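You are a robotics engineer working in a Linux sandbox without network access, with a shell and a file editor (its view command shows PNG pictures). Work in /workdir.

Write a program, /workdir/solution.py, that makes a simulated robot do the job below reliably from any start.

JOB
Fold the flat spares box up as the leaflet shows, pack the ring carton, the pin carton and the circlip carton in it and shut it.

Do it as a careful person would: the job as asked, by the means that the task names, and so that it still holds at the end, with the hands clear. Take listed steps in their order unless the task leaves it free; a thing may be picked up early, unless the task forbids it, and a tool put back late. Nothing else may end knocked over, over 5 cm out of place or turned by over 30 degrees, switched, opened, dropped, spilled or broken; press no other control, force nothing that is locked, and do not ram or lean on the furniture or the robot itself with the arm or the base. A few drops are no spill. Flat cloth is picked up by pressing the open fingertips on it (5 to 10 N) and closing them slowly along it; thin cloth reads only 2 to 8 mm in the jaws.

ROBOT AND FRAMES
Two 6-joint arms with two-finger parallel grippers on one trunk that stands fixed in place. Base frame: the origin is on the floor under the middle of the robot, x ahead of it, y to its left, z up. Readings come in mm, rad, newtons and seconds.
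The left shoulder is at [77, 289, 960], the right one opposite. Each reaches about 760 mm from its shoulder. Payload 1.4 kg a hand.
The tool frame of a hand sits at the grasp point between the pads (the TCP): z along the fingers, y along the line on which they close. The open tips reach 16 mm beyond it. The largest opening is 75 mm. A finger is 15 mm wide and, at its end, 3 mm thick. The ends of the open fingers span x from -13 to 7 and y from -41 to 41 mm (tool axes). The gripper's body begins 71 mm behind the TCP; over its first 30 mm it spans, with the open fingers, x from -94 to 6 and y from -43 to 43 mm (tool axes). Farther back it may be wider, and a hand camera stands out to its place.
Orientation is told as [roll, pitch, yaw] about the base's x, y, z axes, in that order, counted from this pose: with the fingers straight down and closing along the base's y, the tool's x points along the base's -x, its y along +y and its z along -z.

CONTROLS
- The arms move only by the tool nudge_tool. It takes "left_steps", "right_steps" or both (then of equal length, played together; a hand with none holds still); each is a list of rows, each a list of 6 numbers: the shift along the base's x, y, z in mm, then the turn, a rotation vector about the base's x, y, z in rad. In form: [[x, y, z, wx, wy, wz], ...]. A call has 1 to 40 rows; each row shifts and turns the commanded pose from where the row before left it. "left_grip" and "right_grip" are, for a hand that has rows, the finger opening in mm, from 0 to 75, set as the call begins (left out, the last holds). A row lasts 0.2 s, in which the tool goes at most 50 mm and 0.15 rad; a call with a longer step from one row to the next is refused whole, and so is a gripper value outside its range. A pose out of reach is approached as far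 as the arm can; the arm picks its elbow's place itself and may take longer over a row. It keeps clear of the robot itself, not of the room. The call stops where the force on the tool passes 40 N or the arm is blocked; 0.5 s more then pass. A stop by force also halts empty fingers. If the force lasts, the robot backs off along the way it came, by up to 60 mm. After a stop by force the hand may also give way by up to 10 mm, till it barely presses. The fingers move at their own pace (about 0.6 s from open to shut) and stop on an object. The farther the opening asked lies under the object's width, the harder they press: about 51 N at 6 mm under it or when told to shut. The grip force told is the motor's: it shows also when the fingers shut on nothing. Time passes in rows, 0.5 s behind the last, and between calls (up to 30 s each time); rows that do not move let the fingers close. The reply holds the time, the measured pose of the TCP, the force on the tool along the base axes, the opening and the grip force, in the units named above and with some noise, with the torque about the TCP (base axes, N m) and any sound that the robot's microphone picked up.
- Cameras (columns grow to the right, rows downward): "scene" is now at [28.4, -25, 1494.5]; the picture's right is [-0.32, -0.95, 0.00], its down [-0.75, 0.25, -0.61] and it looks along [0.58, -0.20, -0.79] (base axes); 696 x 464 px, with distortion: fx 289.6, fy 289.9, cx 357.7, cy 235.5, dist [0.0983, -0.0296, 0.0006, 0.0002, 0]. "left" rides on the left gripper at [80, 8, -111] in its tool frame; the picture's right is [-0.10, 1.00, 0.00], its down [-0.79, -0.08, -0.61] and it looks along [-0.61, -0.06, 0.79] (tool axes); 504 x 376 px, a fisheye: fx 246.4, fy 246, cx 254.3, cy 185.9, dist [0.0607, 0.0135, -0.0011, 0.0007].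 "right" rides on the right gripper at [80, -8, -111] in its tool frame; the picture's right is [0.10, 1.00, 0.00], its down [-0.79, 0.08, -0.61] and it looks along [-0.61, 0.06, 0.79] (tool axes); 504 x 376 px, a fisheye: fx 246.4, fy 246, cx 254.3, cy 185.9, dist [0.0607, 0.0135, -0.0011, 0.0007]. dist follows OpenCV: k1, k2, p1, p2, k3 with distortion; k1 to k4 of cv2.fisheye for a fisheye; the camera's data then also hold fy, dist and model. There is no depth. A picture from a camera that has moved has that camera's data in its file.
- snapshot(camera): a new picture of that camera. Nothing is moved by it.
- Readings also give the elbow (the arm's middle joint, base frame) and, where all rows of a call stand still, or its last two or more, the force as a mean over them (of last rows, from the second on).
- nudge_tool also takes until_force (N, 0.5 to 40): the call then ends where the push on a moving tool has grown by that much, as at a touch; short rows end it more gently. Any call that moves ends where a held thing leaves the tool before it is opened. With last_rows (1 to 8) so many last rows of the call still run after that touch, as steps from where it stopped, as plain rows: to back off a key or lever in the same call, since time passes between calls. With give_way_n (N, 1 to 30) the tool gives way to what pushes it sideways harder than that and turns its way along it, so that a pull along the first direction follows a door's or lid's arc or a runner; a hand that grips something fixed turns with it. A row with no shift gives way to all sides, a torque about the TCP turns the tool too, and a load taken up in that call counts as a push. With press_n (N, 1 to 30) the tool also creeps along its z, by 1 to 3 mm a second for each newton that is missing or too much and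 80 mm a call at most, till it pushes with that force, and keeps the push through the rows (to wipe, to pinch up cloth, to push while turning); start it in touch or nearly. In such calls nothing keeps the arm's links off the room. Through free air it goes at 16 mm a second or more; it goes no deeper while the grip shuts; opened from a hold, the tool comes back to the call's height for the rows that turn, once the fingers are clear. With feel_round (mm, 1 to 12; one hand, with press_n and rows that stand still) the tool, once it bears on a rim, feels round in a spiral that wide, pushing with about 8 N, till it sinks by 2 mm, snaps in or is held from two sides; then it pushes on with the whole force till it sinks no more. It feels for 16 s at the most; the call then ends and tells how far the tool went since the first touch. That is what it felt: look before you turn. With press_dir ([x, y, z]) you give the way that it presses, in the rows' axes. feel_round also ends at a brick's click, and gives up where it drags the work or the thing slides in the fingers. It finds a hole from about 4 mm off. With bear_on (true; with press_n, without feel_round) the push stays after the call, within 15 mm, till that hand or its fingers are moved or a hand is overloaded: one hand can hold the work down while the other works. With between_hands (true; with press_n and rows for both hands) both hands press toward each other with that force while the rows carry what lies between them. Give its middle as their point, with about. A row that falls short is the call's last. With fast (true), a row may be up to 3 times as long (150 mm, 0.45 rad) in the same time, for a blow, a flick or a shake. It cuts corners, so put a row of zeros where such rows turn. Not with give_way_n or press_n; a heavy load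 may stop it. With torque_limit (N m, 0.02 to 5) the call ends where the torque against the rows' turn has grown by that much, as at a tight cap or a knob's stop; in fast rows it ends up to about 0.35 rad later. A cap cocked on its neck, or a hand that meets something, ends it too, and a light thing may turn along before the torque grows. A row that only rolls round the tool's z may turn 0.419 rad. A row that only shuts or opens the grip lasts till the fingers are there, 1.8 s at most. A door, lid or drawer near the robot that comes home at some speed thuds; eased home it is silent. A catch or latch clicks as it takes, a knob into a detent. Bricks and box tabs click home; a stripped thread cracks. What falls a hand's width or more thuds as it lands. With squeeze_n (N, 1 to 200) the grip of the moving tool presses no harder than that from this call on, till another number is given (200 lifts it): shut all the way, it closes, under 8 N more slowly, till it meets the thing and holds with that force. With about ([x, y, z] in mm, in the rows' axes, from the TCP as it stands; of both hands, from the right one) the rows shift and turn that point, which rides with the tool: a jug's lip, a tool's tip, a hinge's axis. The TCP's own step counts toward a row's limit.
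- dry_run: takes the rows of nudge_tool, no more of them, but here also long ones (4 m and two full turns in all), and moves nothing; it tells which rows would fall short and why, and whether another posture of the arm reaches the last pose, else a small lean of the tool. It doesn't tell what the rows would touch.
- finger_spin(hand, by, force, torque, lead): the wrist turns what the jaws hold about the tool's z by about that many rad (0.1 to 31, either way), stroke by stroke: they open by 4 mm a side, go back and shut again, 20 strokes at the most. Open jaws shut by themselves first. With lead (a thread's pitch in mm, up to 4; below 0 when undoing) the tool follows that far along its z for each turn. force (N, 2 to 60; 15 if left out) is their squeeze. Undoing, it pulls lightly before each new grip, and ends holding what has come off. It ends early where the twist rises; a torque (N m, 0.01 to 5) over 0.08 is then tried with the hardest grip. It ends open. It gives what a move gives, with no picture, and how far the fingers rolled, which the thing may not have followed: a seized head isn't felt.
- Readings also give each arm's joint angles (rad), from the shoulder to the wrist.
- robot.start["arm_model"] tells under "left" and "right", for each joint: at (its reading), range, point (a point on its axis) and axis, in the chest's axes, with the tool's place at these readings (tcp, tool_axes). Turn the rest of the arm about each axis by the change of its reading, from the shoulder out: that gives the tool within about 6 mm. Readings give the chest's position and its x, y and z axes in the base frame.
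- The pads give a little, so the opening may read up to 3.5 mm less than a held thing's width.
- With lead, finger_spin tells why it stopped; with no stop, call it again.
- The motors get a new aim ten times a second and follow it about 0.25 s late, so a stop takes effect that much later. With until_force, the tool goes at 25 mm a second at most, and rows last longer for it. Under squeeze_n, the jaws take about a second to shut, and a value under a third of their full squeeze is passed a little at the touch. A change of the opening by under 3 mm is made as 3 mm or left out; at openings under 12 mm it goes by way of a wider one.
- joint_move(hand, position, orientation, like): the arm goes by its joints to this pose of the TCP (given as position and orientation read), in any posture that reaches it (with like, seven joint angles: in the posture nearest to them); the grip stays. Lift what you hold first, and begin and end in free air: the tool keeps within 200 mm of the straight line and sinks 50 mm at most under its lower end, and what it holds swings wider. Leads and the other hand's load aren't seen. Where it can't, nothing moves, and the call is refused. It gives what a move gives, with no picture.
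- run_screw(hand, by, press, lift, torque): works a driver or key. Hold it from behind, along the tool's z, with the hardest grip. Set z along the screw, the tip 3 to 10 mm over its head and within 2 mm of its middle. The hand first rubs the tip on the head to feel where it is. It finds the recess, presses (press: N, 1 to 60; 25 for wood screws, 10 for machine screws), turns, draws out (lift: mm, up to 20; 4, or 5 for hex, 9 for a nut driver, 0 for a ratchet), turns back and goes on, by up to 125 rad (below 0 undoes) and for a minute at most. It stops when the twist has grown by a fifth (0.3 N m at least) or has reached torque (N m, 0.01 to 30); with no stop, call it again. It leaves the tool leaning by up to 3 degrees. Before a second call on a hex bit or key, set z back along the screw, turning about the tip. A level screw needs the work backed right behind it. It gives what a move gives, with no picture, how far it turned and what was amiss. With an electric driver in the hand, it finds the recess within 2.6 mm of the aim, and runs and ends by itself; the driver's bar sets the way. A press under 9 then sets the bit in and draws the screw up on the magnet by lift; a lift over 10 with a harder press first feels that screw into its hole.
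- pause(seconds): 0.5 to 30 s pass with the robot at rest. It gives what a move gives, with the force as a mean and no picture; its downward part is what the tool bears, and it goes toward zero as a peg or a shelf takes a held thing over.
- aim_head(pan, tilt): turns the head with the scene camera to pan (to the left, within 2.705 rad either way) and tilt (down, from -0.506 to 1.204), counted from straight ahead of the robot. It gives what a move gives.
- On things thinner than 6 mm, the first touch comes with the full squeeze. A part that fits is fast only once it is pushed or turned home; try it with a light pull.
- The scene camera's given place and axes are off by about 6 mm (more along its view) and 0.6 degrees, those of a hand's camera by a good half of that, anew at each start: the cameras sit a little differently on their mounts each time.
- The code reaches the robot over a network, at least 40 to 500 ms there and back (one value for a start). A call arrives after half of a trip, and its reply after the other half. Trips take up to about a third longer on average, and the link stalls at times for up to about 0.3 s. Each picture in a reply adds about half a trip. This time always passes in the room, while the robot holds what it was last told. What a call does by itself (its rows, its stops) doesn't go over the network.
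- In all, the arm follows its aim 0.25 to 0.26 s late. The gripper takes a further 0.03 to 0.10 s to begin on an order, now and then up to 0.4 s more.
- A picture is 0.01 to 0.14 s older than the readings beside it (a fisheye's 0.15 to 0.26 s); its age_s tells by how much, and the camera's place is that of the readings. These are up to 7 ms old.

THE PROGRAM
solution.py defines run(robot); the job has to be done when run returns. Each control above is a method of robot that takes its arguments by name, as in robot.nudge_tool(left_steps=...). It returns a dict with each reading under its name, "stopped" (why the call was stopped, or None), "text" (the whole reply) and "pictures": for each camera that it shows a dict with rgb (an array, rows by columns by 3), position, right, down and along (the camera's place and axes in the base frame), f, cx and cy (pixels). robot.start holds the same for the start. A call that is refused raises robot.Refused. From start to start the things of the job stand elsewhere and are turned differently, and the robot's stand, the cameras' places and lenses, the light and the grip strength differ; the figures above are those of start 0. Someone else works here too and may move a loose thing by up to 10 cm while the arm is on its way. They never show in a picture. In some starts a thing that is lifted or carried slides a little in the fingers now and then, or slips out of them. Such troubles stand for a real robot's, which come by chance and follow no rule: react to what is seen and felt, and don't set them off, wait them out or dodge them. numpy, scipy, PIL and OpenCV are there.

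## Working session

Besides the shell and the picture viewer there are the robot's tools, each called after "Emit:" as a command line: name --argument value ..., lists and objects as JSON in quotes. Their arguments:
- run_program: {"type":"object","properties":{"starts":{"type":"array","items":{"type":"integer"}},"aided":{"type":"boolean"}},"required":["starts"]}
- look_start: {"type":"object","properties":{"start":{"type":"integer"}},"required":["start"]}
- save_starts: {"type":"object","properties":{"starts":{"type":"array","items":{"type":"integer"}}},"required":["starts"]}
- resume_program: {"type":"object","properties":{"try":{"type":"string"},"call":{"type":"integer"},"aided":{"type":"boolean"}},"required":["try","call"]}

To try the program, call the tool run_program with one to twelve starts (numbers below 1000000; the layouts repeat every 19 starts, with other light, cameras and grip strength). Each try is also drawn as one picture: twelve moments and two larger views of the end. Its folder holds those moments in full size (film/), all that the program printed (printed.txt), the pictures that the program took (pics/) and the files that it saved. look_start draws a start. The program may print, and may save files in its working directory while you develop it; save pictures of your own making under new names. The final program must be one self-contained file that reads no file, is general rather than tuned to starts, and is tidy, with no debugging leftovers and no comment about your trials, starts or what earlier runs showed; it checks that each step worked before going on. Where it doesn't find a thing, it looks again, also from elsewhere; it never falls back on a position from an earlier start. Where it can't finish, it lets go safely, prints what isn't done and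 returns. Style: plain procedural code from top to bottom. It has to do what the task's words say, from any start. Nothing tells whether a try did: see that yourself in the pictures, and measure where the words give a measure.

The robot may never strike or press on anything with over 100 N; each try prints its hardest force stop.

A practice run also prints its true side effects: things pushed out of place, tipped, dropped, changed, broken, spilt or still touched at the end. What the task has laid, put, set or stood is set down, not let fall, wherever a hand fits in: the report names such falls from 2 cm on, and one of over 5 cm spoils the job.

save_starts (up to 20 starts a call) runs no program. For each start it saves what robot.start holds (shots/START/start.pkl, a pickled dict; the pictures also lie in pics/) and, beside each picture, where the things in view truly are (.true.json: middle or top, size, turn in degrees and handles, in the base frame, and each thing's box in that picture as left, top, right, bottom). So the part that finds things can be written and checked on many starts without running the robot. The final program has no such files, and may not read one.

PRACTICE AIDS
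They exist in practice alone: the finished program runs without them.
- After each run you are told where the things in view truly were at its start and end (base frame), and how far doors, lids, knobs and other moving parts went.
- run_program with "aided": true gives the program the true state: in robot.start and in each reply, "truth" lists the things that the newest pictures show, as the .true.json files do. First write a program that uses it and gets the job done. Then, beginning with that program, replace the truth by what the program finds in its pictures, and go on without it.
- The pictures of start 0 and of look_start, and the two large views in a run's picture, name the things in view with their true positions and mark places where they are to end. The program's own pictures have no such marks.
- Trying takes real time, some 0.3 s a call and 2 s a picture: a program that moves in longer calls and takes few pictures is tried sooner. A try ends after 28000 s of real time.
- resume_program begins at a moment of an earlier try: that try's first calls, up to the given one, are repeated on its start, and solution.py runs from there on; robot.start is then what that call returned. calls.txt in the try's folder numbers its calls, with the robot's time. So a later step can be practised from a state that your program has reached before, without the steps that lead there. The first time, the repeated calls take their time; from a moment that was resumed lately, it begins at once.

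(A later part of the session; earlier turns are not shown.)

```bash
cd /workdir && cat src/d_things.py src/e_motion.py
```

```text
# ---------------------------------------------------------------- finding things on the table

CARTON_SIZE = {"ring": np.array([56.0, 56.0, 18.0]), "pin": np.array([54.0, 22.0, 20.0]),
               "circlip": np.array([40.0, 30.0, 18.0])}
CARTON_COLOUR = {"ring": (2, 0, 0.35), "pin": (0, 1, 0.45), "circlip": (1, 0, 0.22)}  # channel, over channel, by
LEAFLET_HALF, LEAFLET_HEIGHT, LEAFLET_LEAN = 210.0, 265.0, 28 * DEG
CARTON_POINTS = grid_points([-0.5, 0, 0.5], [-0.5, 0, 0.5], [-0.5, 0.5])


def table_map(job, view, middle, reach, step, height):
    """A picture laid on the level plane at height, as logarithms of its colours over the table's grey.

    Rows run along x.
    """
    offsets = step * np.arange(-int(reach / step), int(reach / step) + 1)
    x, y = np.meshgrid(middle[0] + offsets, middle[1] + offsets, indexing="ij")
    points = np.stack([x, y, np.full(x.shape, height)], -1)
    camera = view_camera(job, view)
    pixels = project(view.picture, camera, points)
    seen = (sample(view.mask, pixels, 1.0) < 0.5) & (unit(local(camera, points))[..., 2] > 0.3)
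    colours = np.log(sample(cv2.GaussianBlur(view.picture["rgb"].astype(np.float32), (0, 0), 0.7), pixels, 0.0) + 6)
    grey = colours[seen & (np.hypot(x - middle[0], y - middle[1]) < 330) & (np.ptp(colours, axis=-1) < 0.4)]
    if len(grey):
        warmth = grey[:, 0] - grey[:, 2]
        colours = colours - np.median(grey[warmth < np.percentile(warmth, 20) + 0.18], 0)
    return SimpleNamespace(points=points, step=step, seen=seen, colours=colours, eye=camera[0], height=height)


def soft(values, width):
    return np.clip(values / width, -1, 1)


def card_likeness(chart):
    warmth, light = chart.colours[..., 0] - chart.colours[..., 2], chart.colours.mean(-1)
    return np.minimum(soft(warmth - 0.25, 0.1), soft(light + 0.75, 0.1))


def shadow_of(chart, points):
    """Where the chart shows points that lie above or below its plane."""
    return (chart.eye + (points - chart.eye) * (chart.eye[2] - chart.height) / (chart.eye[2] - points[..., 2:]))[..., :2]


def match_shape(chart, likeness, shapes, near, reach, yaws, ring):
    """Searches a chart for a thing within reach of the point near. Returns how well it matches, and x, y and yaw.

    shapes are its convex parts as points round its middle; a ring that wide round them should look unlike it.
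    """
    half = int((max(np.abs(shadow_of(chart, near + part @ spin(2, yaw).T) - near[:2]).max()
                    for part in shapes for yaw in yaws) + ring) / chart.step) + 2
    image = cv2.copyMakeBorder((likeness * chart.seen).astype(np.float32), *[half] * 4, cv2.BORDER_CONSTANT, value=0)
    allowed = (np.linalg.norm(chart.points[..., :2] - near[:2], axis=-1) <= reach).astype(np.uint8)
    disc = cv2.getStructuringElement(cv2.MORPH_ELLIPSE, (2 * round(ring / chart.step) + 1,) * 2)
    best = (-1.0, 0.0, 0.0, 0.0)
    for yaw in yaws:
        shape = np.zeros((2 * half + 1,) * 2, np.uint8)
        for part in shapes:
            corners = (shadow_of(chart, near + part @ spin(2, yaw).T) - near[:2]) / chart.step + half
            cv2.fillConvexPoly(shape, cv2.convexHull((corners[:, ::-1] * 16).round().astype(np.int32)), 1, shift=4)
        around = cv2.dilate(shape, disc) - shape
        pattern = (shape / shape.sum() - around / around.sum()).astype(np.float32) / 2
        _, score, _, (j, i) = cv2.minMaxLoc(cv2.matchTemplate(image, pattern, cv2.TM_CCORR), allowed)
        best = max(best, (score, *chart.points[i, j, :2], yaw))
    return best


def find_box(job, view, near, reach, yaws):
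    """Searches a view for the box as it is thought to be folded."""
    chart = table_map(job, view, near, reach + 330, 5.0, job.x[2])
    poses = panel_poses((np.zeros(3), np.eye(3)), job.x[FOLDS])
    shapes = [place(pose, np.pad(panel.corners, ((0, 0), (0, 1)))) for panel, pose in zip(PANELS, poses)]
    return match_shape(chart, card_likeness(chart), shapes, np.array([*near[:2], job.x[2]]), reach, yaws, 25)


def find_leaflet(job, view):
    """Notes the pose of the leaflet's foot, whose x points away from the box, if the view shows it."""
    chart = table_map(job, view, job.x, 720, 6.0, table_height(job))
    white = soft(chart.colours.min(-1) - 0.22, 0.08)
    patches = chart.points[cv2.blur(white * chart.seen, (17, 17)) > 0.5]
    if len(patches) == 0:
        return False
    foot = patches[np.linalg.norm(patches - job.x[:3], axis=1).argmin()]
    yaw = heading_of(foot)
    for height, reach, span, step in ((200, 260, 48, 4), (200, 100, 15, 3), (40, 40, 6, 1)):
        sheet = np.array([[z * np.tan(LEAFLET_LEAN), y, z] for y in (-LEAFLET_HALF, LEAFLET_HALF) for z in (0, height)])
        yaws = yaw + np.arange(-span, span + 1, step) * DEG
        score, x, y, yaw = match_shape(chart, white, [sheet], foot, reach, yaws, 10 + height / 7)
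        foot = np.array([x, y, table_height(job)])
    if score > 0.3:
        job.leaflet = foot, spin(2, yaw)
    return score > 0.3


def find_table(job, view):
    """Notes where the table's top is seen, or is covered by the blank."""
    chart = table_map(job, view, job.x, 620, 5.0, table_height(job))
    plain = chart.seen & (np.ptp(chart.colours, axis=-1) < 0.13) & (np.abs(chart.colours.mean(-1)) < 0.45)
    beyond = np.min([outside(panel, local(box_pose(job.x), chart.points)) for panel in PANELS], 0)
    depth = cv2.distanceTransform((beyond < 1).astype(np.uint8), cv2.DIST_L2, 3) * chart.step
    top = cv2.morphologyEx((plain | (depth > 30)).astype(np.uint8), cv2.MORPH_CLOSE, np.ones((21, 21), np.uint8))
    job.table = chart.points[0, 0, :2], chart.step, top.astype(np.float32)


def note_footing(job):
    """Notes the area between the things that stand on the table, all of which bears a carton for sure."""
    feet = [in_box(job, grid_points([-WALL_U, WALL_U], [-WALL_V, WALL_V], [0])), *(pose[0] for pose in job.cartons.values())]
    if job.leaflet[0][0] < 2000:
        feet.append(place(job.leaflet, np.outer([-LEAFLET_HALF, LEAFLET_HALF], EY)))
    job.footing = cv2.convexHull(np.vstack(feet)[:, :2].astype(np.float32))


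def on_table(job, points):
    origin, step, top = job.table
    return sample(top, (points[..., 1::-1] - origin[::-1]) / step, 0.0) > 0.5


def carton_likeness(chart, name):
    channel, other, margin = CARTON_COLOUR[name]
    colours = chart.colours
    return np.minimum(soft(colours[..., channel] - colours[..., other] - margin, 0.1),
                      soft(colours[..., channel] - colours[..., 3 - channel - other] - 0.08, 0.08))


def find_carton(job, view, name, near, reach):
    """Searches a view for a carton within reach of a point. Notes its pose, and tells whether it was seen."""
    size = CARTON_SIZE[name]
    top = table_height(job) + size[2]
    chart = table_map(job, view, near, reach + 60, 2.0, top - 4)
    coloured = cv2.blur(((carton_likeness(chart, name) > 0) & chart.seen).astype(np.float32), (21, 21)) * 42 ** 2
    coloured *= np.linalg.norm(chart.points[..., :2] - near[:2], axis=-1) < reach
    coloured *= (local(job.leaflet, chart.points)[..., 0] < 150) & (leaflet_gaps(job, chart.points) > 0)
    if coloured.max() < 160:
        return False
    middle = chart.points.reshape(-1, 3)[coloured.argmax()]
    chart = table_map(job, view, middle, 110, 1.0, top)
    label = soft(chart.colours.min(-1) - 0.2, 0.08)
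    likeness = np.maximum(carton_likeness(chart, name), label)
    score, x, y, yaw = match_shape(chart, likeness, [CARTON_POINTS * size - [0, 0, size[2] / 2]], chart.points[110, 110], 32,
                                   np.arange(0, 180, 3) * DEG, 6)
    if score > 0.3:
        job.cartons[name] = np.array([x, y, top - size[2] / 2]), spin(2, yaw)
    return score > 0.3


def block_gaps(pose, half, points):
    return np.linalg.norm(np.maximum(np.abs(local(pose, points)) - half, 0), axis=-1)


def leaflet_gaps(job, points):
    """Distances from the leaning leaflet, and from the wall that may stand behind it."""
    x, y, z = np.moveaxis(local(job.leaflet, points), -1, 0)
    beyond = np.maximum([z * np.sin(LEAFLET_LEAN) - x * np.cos(LEAFLET_LEAN), np.abs(y) - LEAFLET_HALF, z - LEAFLET_HEIGHT], 0)
    return np.minimum(np.linalg.norm(beyond, axis=0), 225 - x)


def thing_gaps(job, points):
    """Distances from the leaflet and the cartons that are not packed."""
    gaps = leaflet_gaps(job, points) - 4
    for name, pose in job.cartons.items():
        if name not in job.packed:
            gaps = np.minimum(gaps, block_gaps(pose, CARTON_SIZE[name] / 2, points))
    return gaps


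# ---------------------------------------------------------------- moving

ROW_SHIFT, ROW_TURN = 46.0, 0.14
MOST_LEAD = 84.0  # how far the motors' aim may lie beyond the hand before the arm counts as blocked


def lead_size(leads):
    """A lead counts for more if it is upward."""
    return np.linalg.norm(leads + 20 * EZ, axis=-1)


def lead_joints(job, hand, path):
    """Aims that make the joints follow path in spite of their friction, and the way each last went."""
    arm = job.arms[hand]
    lag = joint_lag(job, hand, path)
    play = arm_errors(job, hand)[0][5]
    before, way = arm.q + play * arm.way - JOINT_FLEX * joint_strain(job, hand), arm.way.copy()
    aims = []
    for q, dead in zip(path, lag):
        way = np.clip(way + (q - before) / 0.0015, -1, 1)
        aims.append(q + way * (dead - play))
        before = q
    return np.array(aims), way


def rows_for(hand, aims):
    """Splits each step between aims so that no row is too long. Returns the number of rows for each step."""
    position, rot = chain(hand, aims)[:2]
    shift = np.linalg.norm(np.diff(position, axis=0), axis=1)
    angle = np.linalg.norm(turn_between(rot[:-1], rot[1:]), axis=1)
    return np.maximum(np.ceil(np.maximum(shift / ROW_SHIFT, angle / ROW_TURN) * 1.04), 1).astype(int)


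def send(job, aims, grips=None, rest=0, **options):
    """Plays joint aims (the same number for each hand named). Returns why it stopped early, or None."""
    aims = {hand: np.vstack([job.arms[hand].aim, a, np.repeat(a[-1:], rest, 0)]) for hand, a in aims.items()}
    parts = np.max([rows_for(hand, a) for hand, a in aims.items()], 0)
    times = np.r_[0, np.concatenate([k + np.arange(1, n + 1) / n for k, n in enumerate(parts)])]
    for first in range(0, len(times) - 1, 40):
        call = dict(options)
        for hand in aims:
            some = between(aims[hand], times[first:first + 41])
            position, rot = chain(hand, some)[:2]
            rows = np.hstack([np.diff(position, axis=0), turn_between(rot[:-1], rot[1:])])
            call[hand + "_steps"] = rows.round(6).tolist()
            if first == 0 and grips and grips.get(hand) is not None:
                call[hand + "_grip"] = job.arms[hand].asked = float(grips[hand])
            job.arms[hand].aim = some[-1]
        reply = job.robot.nudge_tool(**call)
        take_reply(job, reply)
        if reply["stopped"] or "out of reach" in reply["text"]:
            for hand in HANDS if reply["stopped"] else aims:
                job.arms[hand].aim, job.arms[hand].lost = job.arms[hand].q.copy(), 0.03
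            return reply["stopped"] or "out of reach"
    return None


def within_lead(hand, q, aims, offsets, most=MOST_LEAD):
    """The aims with as much of the offsets as keeps them near enough to the joints q."""
    shares = np.linspace(1, 0, 26)[:, None, None]
    sizes = lead_size(chain(hand, aims + shares * offsets)[0] - chain(hand, q)[0])
    return aims + shares[np.argmax((sizes < most) | (shares[..., 0] == 0), 0), 0] * offsets


def follow(job, paths, grips=None, rest=0, free=False, pushes=None, beside=None, surge=0, **options):
    """Moves true hands through poses, one for each row. With free, nothing touches them at the end.

    Till the last rows, the pushes may take a lead that is greater by surge.
    """
    aims, ways, starts = dict(beside or {}), {}, {}
    for hand, (positions, rots) in paths.items():
        q, room = motor_joints(job, hand, positions, rots)
        if room.min() < -0.03:
            raise Failed(f"the {hand} hand cannot reach where it is needed")
        aims[hand], ways[hand] = lead_joints(job, hand, q)
        if pushes and hand in pushes:
            most = MOST_LEAD + surge * np.clip(np.arange(len(q))[::-1] / 3, 0, 1)
            aims[hand] = within_lead(hand, q, aims[hand], push_offset(hand, q, pushes[hand]), most)
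        aims[hand] = np.clip(aims[hand], JOINT_LOW + 0.005, JOINT_HIGH - 0.005)
        starts[hand] = np.vstack([job.arms[hand].q, q])
    stopped = send(job, aims, grips, rest, **options)
    for hand in paths:
        job.arms[hand].way = ways[hand]
        if free and not stopped:
            learn_lag(job, hand, starts[hand])
    return stopped


def learn_lag(job, hand, path):
    """After a free move, corrects the aim that the robot is thought to hold, by where the joints came to rest."""
    arm = job.arms[hand]
    went = np.array([(path[-1] - path[k]) * arm.way for k in range(max(len(path) - 4, 0), len(path) - 1)]).max(0)
    clear = went > 0.006 + 2 * (arm.lost > 0.01) * JOINT_LAG
    lag = joint_lag(job, hand, arm.q)
    miss = (arm.aim - arm.q - arm.way * lag) * clear
    gain = arm.lost ** 2 / (arm.lost ** 2 + 0.003 ** 2)
    arm.aim = arm.aim - gain * miss
    arm.lag_scale = np.clip(arm.lag_scale + 0.08 * (1 - gain) * miss * arm.way / lag, 0.6, 1.6)
    arm.lost = np.hypot(np.sqrt(1 - gain * clear) * arm.lost, 0.0005)


def push_offset(hand, q, pushes):
    """How far beyond q the joints have to be aimed for the fingertips to press with these forces (N).

    Three more columns, if there are any, give a moment (N mm).
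    """
    pushes = np.asarray(pushes, float)[..., None, :]
    position, rot, points, axes = chain(hand, q)
    torques = (np.cross(axes, (position + rot @ TIP)[..., None, :] - points) * pushes[..., :3]).sum(-1)
    if pushes.shape[-1] > 3:
        torques = torques + (axes * pushes[..., 3:]).sum(-1)
    return torques / 1000 * (1 / JOINT_STIFFNESS + JOINT_FLEX)


def line(start, end, step=25.0, tip=TIP, rows=None):
    """Poses from start (left out) to end that move the point tip along a straight line."""
    a, b = place(start, tip), place(end, tip)
    rotvec = turn_between(start[1], end[1])
    rows = rows or int(max(np.linalg.norm(b - a) / step, np.linalg.norm(rotvec) / min(step / 220, 0.11))) + 1
    share = np.arange(1, rows + 1)[:, None] / rows
    rots = turn(share * rotvec) @ start[1]
    return a + share * (b - a) - rots @ tip, rots


def at_tip(point, rot, tip=TIP):
    return np.asarray(point, float) - rot @ tip, rot


def joined(*paths):
    return np.concatenate([p[0] for p in paths]), np.concatenate([p[1] for p in paths])


def settle(job, hand, pose, tip=TIP, within=1.2, tries=4):
    """Corrects a free hand till the point tip is where pose puts it."""
    for _ in range(tries):
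        if np.linalg.norm(tip_place(job, hand, tip) - place(pose, tip)) < within:
            break
        follow(job, {hand: line(tool_pose(job, hand), pose, tip=tip, rows=1)}, free=True)


def slide(job, hand, pose, step=25.0, grip=None, tip=TIP, free=True, **options):
    return follow(job, {hand: line(tool_pose(job, hand), pose, step, tip)}, {hand: grip}, free=free, **options)


def through(job, hand, points, rot, tip, forces=None, brace=None, **options):
    """Takes the tool's point tip through points, one for each row, while the holding hand bears the forces brace."""
    points = np.asarray(points, float)
    path = (points - rot @ tip, np.broadcast_to(rot, (len(points), 3, 3)))
    helper, beside = job.arms[OTHER[hand]], {}
    if brace is not None and helper.holds is not None:
        offsets = push_offset(OTHER[hand], helper.q, np.asarray(brace) * [-0.6, -0.6, 0])
        beside[OTHER[hand]] = within_lead(OTHER[hand], helper.q, helper.hold_aim, offsets, MOST_LEAD + 15)
    if follow(job, {hand: path}, pushes=None if forces is None else {hand: np.asarray(forces)}, beside=beside, **options):
        raise Failed(f"the {hand} hand was stopped at the box")


def wait(job, seconds):
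    take_reply(job, job.robot.pause(seconds=seconds))


def shut_jaws(job, hand, squeeze):
    """Grips with a squeeze (N). Returns the opening."""
    arm = job.arms[hand]
    arm.gripping = True
    send(job, {hand: arm.aim[None]}, {hand: 0}, rest=8, squeeze_n=squeeze)
    return arm.opening


def open_jaws(job, hand, opening):
    arm = job.arms[hand]
    for _ in range(3):
        send(job, {hand: arm.aim[None]}, {hand: opening}, rest=2, squeeze_n=200)
        if arm.opening > opening - 6:
            arm.gripping, arm.load = False, None
            return
    raise Failed(f"the {hand} hand does not open")


def tool_choices(toward, tilts, leans, twists, sift=True):
    """Rotations whose fingertips tilt toward a heading and lean across it (degrees)."""
    tilt, lean, twist = grid_points(tilts, leans, twists).T * DEG
    rots = spin(2, toward) @ spin(1, -tilt) @ spin(0, lean) @ spin(2, twist) @ DOWN
    return rots[rots[:, 2, 2] < -0.62] if sift else rots


def hand_rotation(heading, lean, lean_heading=None):
    """The fingers' tips lean toward lean_heading; upright, the camera looks toward heading."""
    lean_heading = heading if lean_heading is None else lean_heading
    return spin(2, lean_heading) @ spin(1, -np.asarray(lean)) @ spin(2, heading - np.asarray(lean_heading)) @ DOWN


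def bearing(hand, point):
    return heading_of(point[:2] - ARM_BASE[hand][:2])


def park_pose(hand):
    side = np.sign(ARM_BASE[hand][1])
    return np.array([310.0, side * 380, 1040.0]), hand_rotation(side * 0.3, 0.33)
```

```bash
cd /workdir && cat src/f_clear.py src/g_survey.py
```

```text
# ---------------------------------------------------------------- keeping clear

FINGER_BALLS = np.array([[x, y, z, r] for xs, y, z, r in (
    ((-4, 3), 1.4, 13, 3), ((-8.5, -2.5, 3.5), 1.9, 7, 3.5), ((-13.5, -5.5, 3), 3, 0, 4.5),
    ((-20.5, -9, 2.5), 4.2, -9, 5.5), ((-28, -13, 2), 5.8, -20, 7), ((-39.5, -19.5, 0.5), 8.3, -34, 9.5),
    ((-63, -42, -21, -1.5), 12, -51, 13)) for x in xs])
BODY_BALLS = np.array([[x, y, -79, 18] for x in (-78, -52, -26, -1) for y in (-31, 0, 31)]
                      + [[-44, 0, z, 36] for z in (-115, -150, -180)]
                      + [[88, 0, -122, 32], [50, 0, -120, 13], [22, 0, -120, 16]])
# Rows: the joint at which a link begins, a share of its length, the radius, and a shift along the wrist's axis.
LINK_BALLS = np.array([[3, 1, 32, 85], [3, 1, 33, 45], [3, 0.5, 42, 0], [3, 0, 45, 0], [2, 0.85, 42, 0],
                       [2, 0.65, 45, 0], [2, 0.45, 50, 0], [2, 0.22, 60, 0], [2, 0, 68, 0], [1, 0.7, 48, 0],
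                       [1, 0.45, 48, 0]])
RADII = np.concatenate([FINGER_BALLS[:, 3], FINGER_BALLS[:, 3], BODY_BALLS[:, 3], LINK_BALLS[:, 2]])
FINGER_SIDE = np.repeat([1, -1, 0], [len(FINGER_BALLS)] * 2 + [len(BODY_BALLS) + len(LINK_BALLS)])
NEAR_TIP = np.concatenate([FINGER_BALLS[:, 2] > -12] * 2 + [np.zeros(len(BODY_BALLS) + len(LINK_BALLS), bool)])
CAMERA_BALL = 2 * len(FINGER_BALLS) + len(BODY_BALLS) - 3
COARSE = ~NEAR_TIP | (RADII == 4.5)
SHELF_POSE, SHELF_HALF = (np.array([0.0, 0.0, 852.0]), np.eye(3)), np.array([168.0, 425.0, 28.0])
WIDE, PINCH_OPENING = 75.0, 38.0


def arm_balls(hand, q, position, rot, opening):
    """Middles of the balls that cover a hand at these poses, and its arm."""
    fingers = [FINGER_BALLS[:, :3] * [1, side, 1] for side in (1, -1)]
    spread = (rot[..., 1] * np.asarray(opening)[..., None] / 2)[..., None, :] * FINGER_SIDE[:-len(LINK_BALLS), None]
    points, axes = chain(hand, q)[2:]
    first, share = LINK_BALLS[:, 0].astype(int), LINK_BALLS[:, 1:2]
    links = points[..., first, :] * (1 - share) + points[..., first + 1, :] * share + axes[..., 4:5, :] * LINK_BALLS[:, 3:]
    return np.concatenate([position[..., None, :] + spread + turned(rot, np.vstack(fingers + [BODY_BALLS[:, :3]])), links], -2)


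def present_balls(job, hand):
    arm = job.arms[hand]
    return arm_balls(hand, arm.q, *tool_pose(job, hand), arm.opening)


def shelf_gaps(balls):
    gaps = block_gaps(SHELF_POSE, SHELF_HALF, balls) - RADII - 6
    gaps[..., -2:] = np.inf
    return gaps


def room_gaps(job, balls):
    """Each ball's distance from the table, the robot's shelf, the leaflet and the loose cartons."""
    gaps = np.minimum(shelf_gaps(balls) + RADII, thing_gaps(job, balls))
    own_arm = np.linalg.norm(balls[..., -6:, :] - balls[..., CAMERA_BALL, None, :], axis=-1) - RADII[-6:]
    gaps[..., CAMERA_BALL] = np.minimum(gaps[..., CAMERA_BALL], own_arm.min(-1, initial=999))
    return np.minimum(gaps, np.where(NEAR_TIP, np.inf, balls[..., 2] - job.x[2] - HALF_CARD)) - RADII


def card_gaps(poses, balls, touched=(), touching=NEAR_TIP):
    """Each ball's distance from the raised panels. Balls marked in touching may meet the touched ones;
    a name with ~ before it is left out altogether."""
    gaps = np.full(balls.shape[:-1], 99.0)
    heights = balls[..., 2] - RADII
    for panel, pose in zip(PANELS, poses):
        top = (panel.corners @ pose[1][2, :2]).max() + pose[0][2]
        if top > poses[0][0][2] + 2 and "~" + panel.name not in touched:
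            near = (heights < top + 25) & ~(touching & (panel.name in touched))
            gaps[near] = np.minimum(gaps[near], panel_distance(panel, pose, balls[near]))
    return np.where(gaps < 99, gaps - RADII, gaps)


def arms_gap(balls, others):
    """Least distance of each set of balls from the sets of the other arm."""
    a = balls[..., COARSE, :].astype(np.float32)
    b = others[..., COARSE, :].reshape(-1, 3).astype(np.float32)
    squares = (a * a).sum(-1)[..., None] + (b * b).sum(-1) - 2 * a @ b.T
    gaps = np.sqrt(np.maximum(squares, 0)) - np.resize(RADII[COARSE], len(b)).astype(np.float32)
    return (gaps.min(-1) - RADII[COARSE]).min(-1)


def crowding(gap, least, ample):
    """A cost that is 0 for an ample gap, 1 for the least that will do, and soon far more below it."""
    short = np.maximum(ample - gap, 0) / (ample - least)
    return short ** 2 + 30 * np.maximum(short - 1, 0)


def aimed_balls(hand, q, forces, opening):
    """The balls where the motors aim while they push, which the robot keeps clear of itself, and the joints' room."""
    aims = q + push_offset(hand, q, forces)
    return arm_balls(hand, aims, *chain(hand, aims)[:2], opening), np.minimum(aims - JOINT_LOW, JOINT_HIGH - aims).min(-1)


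def path_costs(job, hand, positions, rots, opening, stages, forces, touched=(), touching=NEAR_TIP):
    """Rates candidate paths (first axis). stages has the panels' poses at each step (second axis)."""
    q, room = motor_joints(job, hand, positions, rots)
    costs = crowding(room.min(1), 0.06, 0.35) + 40 * (np.abs(np.diff(q, axis=1)) > 1.2).any((1, 2))
    keep = np.flatnonzero(costs < 6)
    balls = arm_balls(hand, q[keep], positions[keep], rots[keep], opening)
    gaps = room_gaps(job, balls)
    for k, poses in enumerate(stages):
        gaps[:, k] = np.minimum(gaps[:, k], card_gaps(poses, balls[:, k], touched, touching))
    costs = costs[keep] + crowding((gaps / np.where(FINGER_SIDE != 0, 1.0, 2.0)).min((1, 2), initial=99), 3, 10)
    keep, balls, costs = keep[costs < 8], balls[costs < 8], costs[costs < 8]
    aimed, room = aimed_balls(hand, q[keep], np.broadcast_to(forces, q.shape[:2] + np.shape(forces)[-1:])[keep], opening)
    costs += crowding(room.min(1), 0.03, 0.12) + crowding(shelf_gaps(aimed).min((1, 2), initial=99), 6, 22)
    costs += crowding(MOST_LEAD - lead_size(aimed[..., 0, :] - balls[..., 0, :]).max(1, initial=0), -8, 20)
    costs += job.variety * job.random.random(len(costs))
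    return SimpleNamespace(keep=keep, costs=costs, balls=balls, aimed=aimed)


def hand_gaps(job, hand, q, opening, poses):
    """The balls of a free hand at these joint positions, and its clearance at each."""
    position, rot = true_chain(job, hand, q, 0.0)[:2]
    balls = arm_balls(hand, q, position, rot, opening)
    gaps = np.minimum(room_gaps(job, balls), card_gaps(poses, balls)).min(1)
    gaps = np.minimum(gaps, (balls[:, NEAR_TIP, 2].min(1) - table_height(job) - 6))
    if job.arms[hand].load is not None:
        load = position[:, None] + turned(rot, job.arms[hand].load)
        apart = [panel_distance(panel, pose, load) for panel, pose in zip(PANELS, poses)]
        gaps = np.minimum(gaps, np.min(apart + [thing_gaps(job, load), load[..., 2] - table_height(job)], (0, 2)))
    other = job.arms[OTHER[hand]]
    aimed = aimed_balls(OTHER[hand], other.aim, np.zeros(3), other.opening)[0]
    return balls, np.minimum(gaps, arms_gap(balls, np.array([present_balls(job, OTHER[hand]), aimed])) - 12)


def random_step(job, hand, q):
    """Joint positions near q, more often higher up and nearer to where the hand parks."""
    random = job.random
    position, rot = true_chain(job, hand, q, 0.0)[:2]
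    home = motor_joints(job, hand, *park_pose(hand))[0]
    way = (EZ * random.uniform(0.2, 1) + unit((ARM_BASE[hand] - position) * [1, 1, 0]) * random.uniform(0, 0.7)
           + random.normal(0, 0.35, 3) * [1, 1, 0])
    step, room = motor_joints(job, hand, position + random.uniform(20, 110) * way, rot)
    if room < 0.1 or random.random() < 0.3:
        step = q + (home - q) * random.uniform(0, 0.5, 6) + random.normal(0, 0.08, 6) - [0, 0.1, 0, 0, 0, 0]
    return np.clip(step, JOINT_LOW + [0.1, 0.1, 0.45, 0.1, 0.1, 0.1], JOINT_HIGH - 0.1)


def find_route(job, hand, goal, opening, detour):
    """Joint positions through which the hand gets clear of everything to the joints goal."""
    start, poses = job.arms[hand].q, present_panels(job)
    ends, end_gaps = hand_gaps(job, hand, np.array([start, goal]), opening, poses)

    def clear(a, b, slack):
        balls, gaps = hand_gaps(job, hand, np.linspace(a, b, int(np.abs(b - a).max() / 0.04) + 2), opening, poses)
        need = np.linalg.norm(balls[:, None] - ends, axis=-1).max(-1) * 0.2 + np.minimum(end_gaps, 15) - 3
        return (gaps >= np.minimum(need.min(1), 18) - slack).all()

    trees, route = ([[start]], [[goal]]), [start, goal]
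    for attempt in range(1200):
        slack = attempt / 100
        if attempt == 0 and not detour and clear(start, goal, slack):
            break
        tree, other = trees[attempt % 2], trees[1 - attempt % 2]
        branch = tree[job.random.integers(len(tree))]
        step = random_step(job, hand, branch[-1])
        if clear(branch[-1], step, slack):
            tree.append(branch + [step])
            meeting = other[job.random.integers(len(other) // 2, len(other))]
            if clear(step, meeting[-1], slack):
                route = (tree[-1] + meeting[::-1])[::1 - 2 * (attempt % 2)]
                break
    else:
        raise Failed(f"no clear way was found for the {hand} hand")
    short = [0, 1] if detour else [0]
    while short[-1] < len(route) - 1:
        short.append(next((k for k in range(len(route) - 1, short[-1] + 1, -1)
                           if clear(route[short[-1]], route[k], slack)), short[-1] + 1))
    return [route[k] for k in short]


def route_poses(job, hand, route):
    """Poses along a route of joint positions, one for each row, that slow down toward its end."""
    fine = np.concatenate([np.linspace(a, b, 30) for a, b in zip(route, route[1:])])
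    tips = chain(hand, fine)[0]
    length = np.r_[0, np.cumsum(np.maximum(np.abs(np.diff(fine, axis=0)).max(1) / 0.1,
                                           np.linalg.norm(np.diff(tips, axis=0), axis=1) / 34) + 1e-6)]
    share = np.sin(np.linspace(0, 1.25, int(length[-1] * 1.2) + 3)[1:]) / np.sin(1.25)
    q = np.stack([np.interp(share * length[-1], length, fine[:, j]) for j in range(6)], 1)
    return true_chain(job, hand, q, 0.0)[:2]


def travel(job, hand, pose, grip=None):
    """Takes a free hand to a pose by a clear route, and by another if the robot declines the first."""
    goal, room = motor_joints(job, hand, *pose)
    if room < -0.03:
        raise Failed(f"the {hand} hand cannot reach where it is needed")
    for attempt in range(3):
        opening = job.arms[hand].opening
        route = find_route(job, hand, goal, opening if grip is None else max(grip, opening), attempt)
        stopped = follow(job, {hand: route_poses(job, hand, route)}, {hand: grip}, free=True)
        if not stopped:
            return
        if stopped != "out of reach":
            break
    raise Failed(f"the {hand} hand was stopped on its way")


def stand_off(job, hand, distance=30.0):
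    """Lets go, and draws a hand back from what it touches."""
    arm = job.arms[hand]
    position, rot = tool_pose(job, hand)
    ways = [EZ - 0.6 * rot[:, 2], EZ + unit((ARM_BASE[hand] - position) * [1, 1, 0]), -rot[:, 2]]
    if arm.gripping or arm.opening > arm.asked + 3:
        send(job, {hand: arm.q[None]}, rest=1)
        open_jaws(job, hand, min(max(PINCH_OPENING, arm.opening + 12), WIDE))
        ways, distance = ways[-1:] + ways, max(distance, 45)
    arm.holds = None
    for way in ways:
        goal = (position + distance * unit(way), rot)
        if motor_joints(job, hand, *goal)[1] > 0:
            follow(job, {hand: line(tool_pose(job, hand), goal, 12)}, free=True)
            return


def park(job, hand):
    if job.arms[hand].holds is not None:
        stand_off(job, hand)
    if np.linalg.norm(tool_pose(job, hand)[0] - park_pose(hand)[0]) > 40:
        travel(job, hand, park_pose(hand))


# ---------------------------------------------------------------- looking round

def take_view(job, name):
    return new_view(job, name, take_picture(job, name))


def look(job, name):
    """Takes a picture and corrects the filter by the box's edges in it."""
    view = take_view(job, name)
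    fit_box(job, view)
    return view


def best_fit(job, views, leeways):
    """A copy of the job that is fitted to the views. Each leeway (shift, creases) is tried till one fits well."""
    fits = []
    for shift, folds in leeways:
        trial = twin(job)
        loosen(trial, shift, folds)
        fits.append((read_creases(trial, views), trial, [view.fit for view in views]))
        if min(fit_share(views), fit_share(views[:1])) > 0.8:
            break
    _, trial, found = max(fits, key=lambda fit: fit[0])
    for view, fit in zip(views, found):
        view.fit = fit
    return trial


def glance(job, hand):
    """Checks the box with a hand's camera, and with the other cameras too if anything is in doubt.

    Returns the share of the box's outline that the hand's camera bears out.
    """
    loosen(job, 1.0, 0.5 * DEG)
    views, trial = [take_view(job, hand)], twin(job)
    fit_box(trial, views[0])
    if crease_spreads(job).max() > 6 * DEG or fit_share(views) < 0.75:
        views += [take_view(job, name) for name in (OTHER[hand], "scene")]
        trial = best_fit(job, views, [(0, 0), (6, 4 * DEG)])
    if fit_share(views) < 0.65 and fit_share(views[2:]) < 0.85:
        raise Failed("the box does not look as it should")
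    job.x, job.cov = trial.x, trial.cov
    return fit_share(views[:1])


def aim_head(job, pan):
    take_reply(job, job.robot.aim_head(pan=float(pan), tilt=1.0))


def fold_guesses(job):
    """The crease angles that are expected and, if they differ much, those from before the last move."""
    sprung = np.where(crease_spreads(job) > 9 * DEG, job.before, job.x[FOLDS])
    return [job.x[FOLDS].copy(), sprung][:1 + int(np.abs(sprung - job.x[FOLDS]).max() > 15 * DEG)]


def locate_box(job, near, reach, yaws):
    """Searches the head camera's pictures for the box. Returns the view that shows it."""
    for pan in (0.0, -0.5, 0.5):
        aim_head(job, heading_of(near) + pan)
        view = take_view(job, "scene")
        for folds in fold_guesses(job):
            trial = twin(job)
            trial.x[FOLDS] = folds
            score, x, y, yaw = find_box(trial, view, near, reach, yaws)
            trial.x[STAND] = x, y, wrap(yaw)
            loosen(trial, shift=12)
            read_creases(trial, [view])
            if score > 0.3 and fit_share([view]) > 0.65:
                job.x, job.cov = trial.x, trial.cov
                return view
    raise Failed("the box was not found")


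def look_again(job):
    """With the hands parked, finds where the box is and how it is folded. Returns the head camera's view."""
    loosen(job, 4, 5 * DEG)
    aim_head(job, heading_of(job.x))
    views, fits = [take_view(job, name) for name in ("scene", *HANDS)], []
    for folds in fold_guesses(job):
        trial = twin(job)
        trial.x[FOLDS] = folds
        read_creases(trial, views)
        doubt(trial, 1 + np.flatnonzero(crease_spreads(job) > 9 * DEG), 12 * DEG)
        fits.append((read_creases(trial, views), fit_share(views[:1]), trial))
    _, share, trial = max(fits, key=lambda fit: fit[0])
    if share > 0.85:
        job.x, job.cov = trial.x, trial.cov
    else:
        locate_box(job, job.x[:2], 200, job.x[5] + np.arange(-60, 61, 4) * DEG)
        read_creases(job, views)
    return views[0]


def view_pose(job, hand, target, distance, twist=0.0, sideways=0.0):
    """A clear pose from which the hand's camera sees target just beyond the fingertips, or None."""
    toward = bearing(hand, target)
    eye, axes = camera_mount(job, hand)
    for lean in np.arange(0, 1.0, 0.1):
        rot = hand_rotation(toward + twist, np.hypot(lean, sideways), toward + np.arctan2(sideways, lean))
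        position = target - rot @ (eye + distance * unit(axes @ [0, -0.2, 1]))
        position[2] = max(position[2], job.x[2] + 75)
        q, room = motor_joints(job, hand, position, rot)
        if room > 0.12 and hand_gaps(job, hand, q[None], WIDE, present_panels(job))[1][0] > 25:
            return position, rot
    return None


def calibrate(job, hand):
    """Looks at the flat blank from several postures, which shows the arm's and the camera's errors."""
    fingers = 0
    for twist, sideways, distance in ((0, 0, 300), (0.9, 0.3, 260), (-0.9, -0.3, 260), (0, 0, 235)):
        pose = view_pose(job, hand, in_box(job, [0, 30, 0]), distance, twist, sideways)
        if pose is None:
            continue
        travel(job, hand, pose, WIDE)
        wait(job, 0.5)
        picture = take_picture(job, hand)
        if fingers < 2:
            fingers += fit_fingers(job, hand, picture)
        view, trial = new_view(job, hand, picture), twin(job)
        fit_box(trial, view)
        if fit_share([view]) > 0.7:
            job.x, job.cov = trial.x, trial.cov
        else:
            park(job, hand)
            look_again(job)
    park(job, hand)


def note_cartons(job, view, names):
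    """Notes where a view shows these cartons. Returns those that it does not show."""
    return [name for name in names if not find_carton(job, view, name, np.array([420.0, 0, 0]), 480)]


def search_cartons(job, names):
    """Looks for cartons with the head, then with the hands' cameras. Returns those that were not found."""
    for pan in (-0.4, 0.3):
        if names:
            aim_head(job, pan)
            names = note_cartons(job, look(job, "scene"), names)
    aim_head(job, heading_of(job.x))
    for hand, x, y in (("right", 270, -120), ("right", 480, -120), ("left", 270, 150), ("left", 480, 150)):
        pose = view_pose(job, hand, np.array([x, y, job.x[2]]), 330) if names else None
        if pose is not None:
            travel(job, hand, pose, WIDE)
            names = note_cartons(job, look(job, hand), names)
            park(job, hand)
    return names


def survey(job):
    """Finds the blank, the leaflet, the table and the cartons, and the errors of the arms and cameras."""
    paths = {hand: line(tool_pose(job, hand), park_pose(hand), rows=12) for hand in HANDS}
    follow(job, paths, {hand: WIDE for hand in HANDS}, free=True)
    view = locate_box(job, np.array([400.0, 80.0]), 400, np.arange(0, 360, 4) * DEG)
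    for pan in (0.7, -0.3):
        if find_leaflet(job, view):
            break
        aim_head(job, pan)
        view = look(job, "scene")
    for hand in HANDS:
        calibrate(job, hand)
    aim_head(job, heading_of(job.x))
    view = look(job, "scene")
    find_leaflet(job, view)
    find_table(job, view)
    search_cartons(job, note_cartons(job, view, CARTON_SIZE))
    note_footing(job)
```

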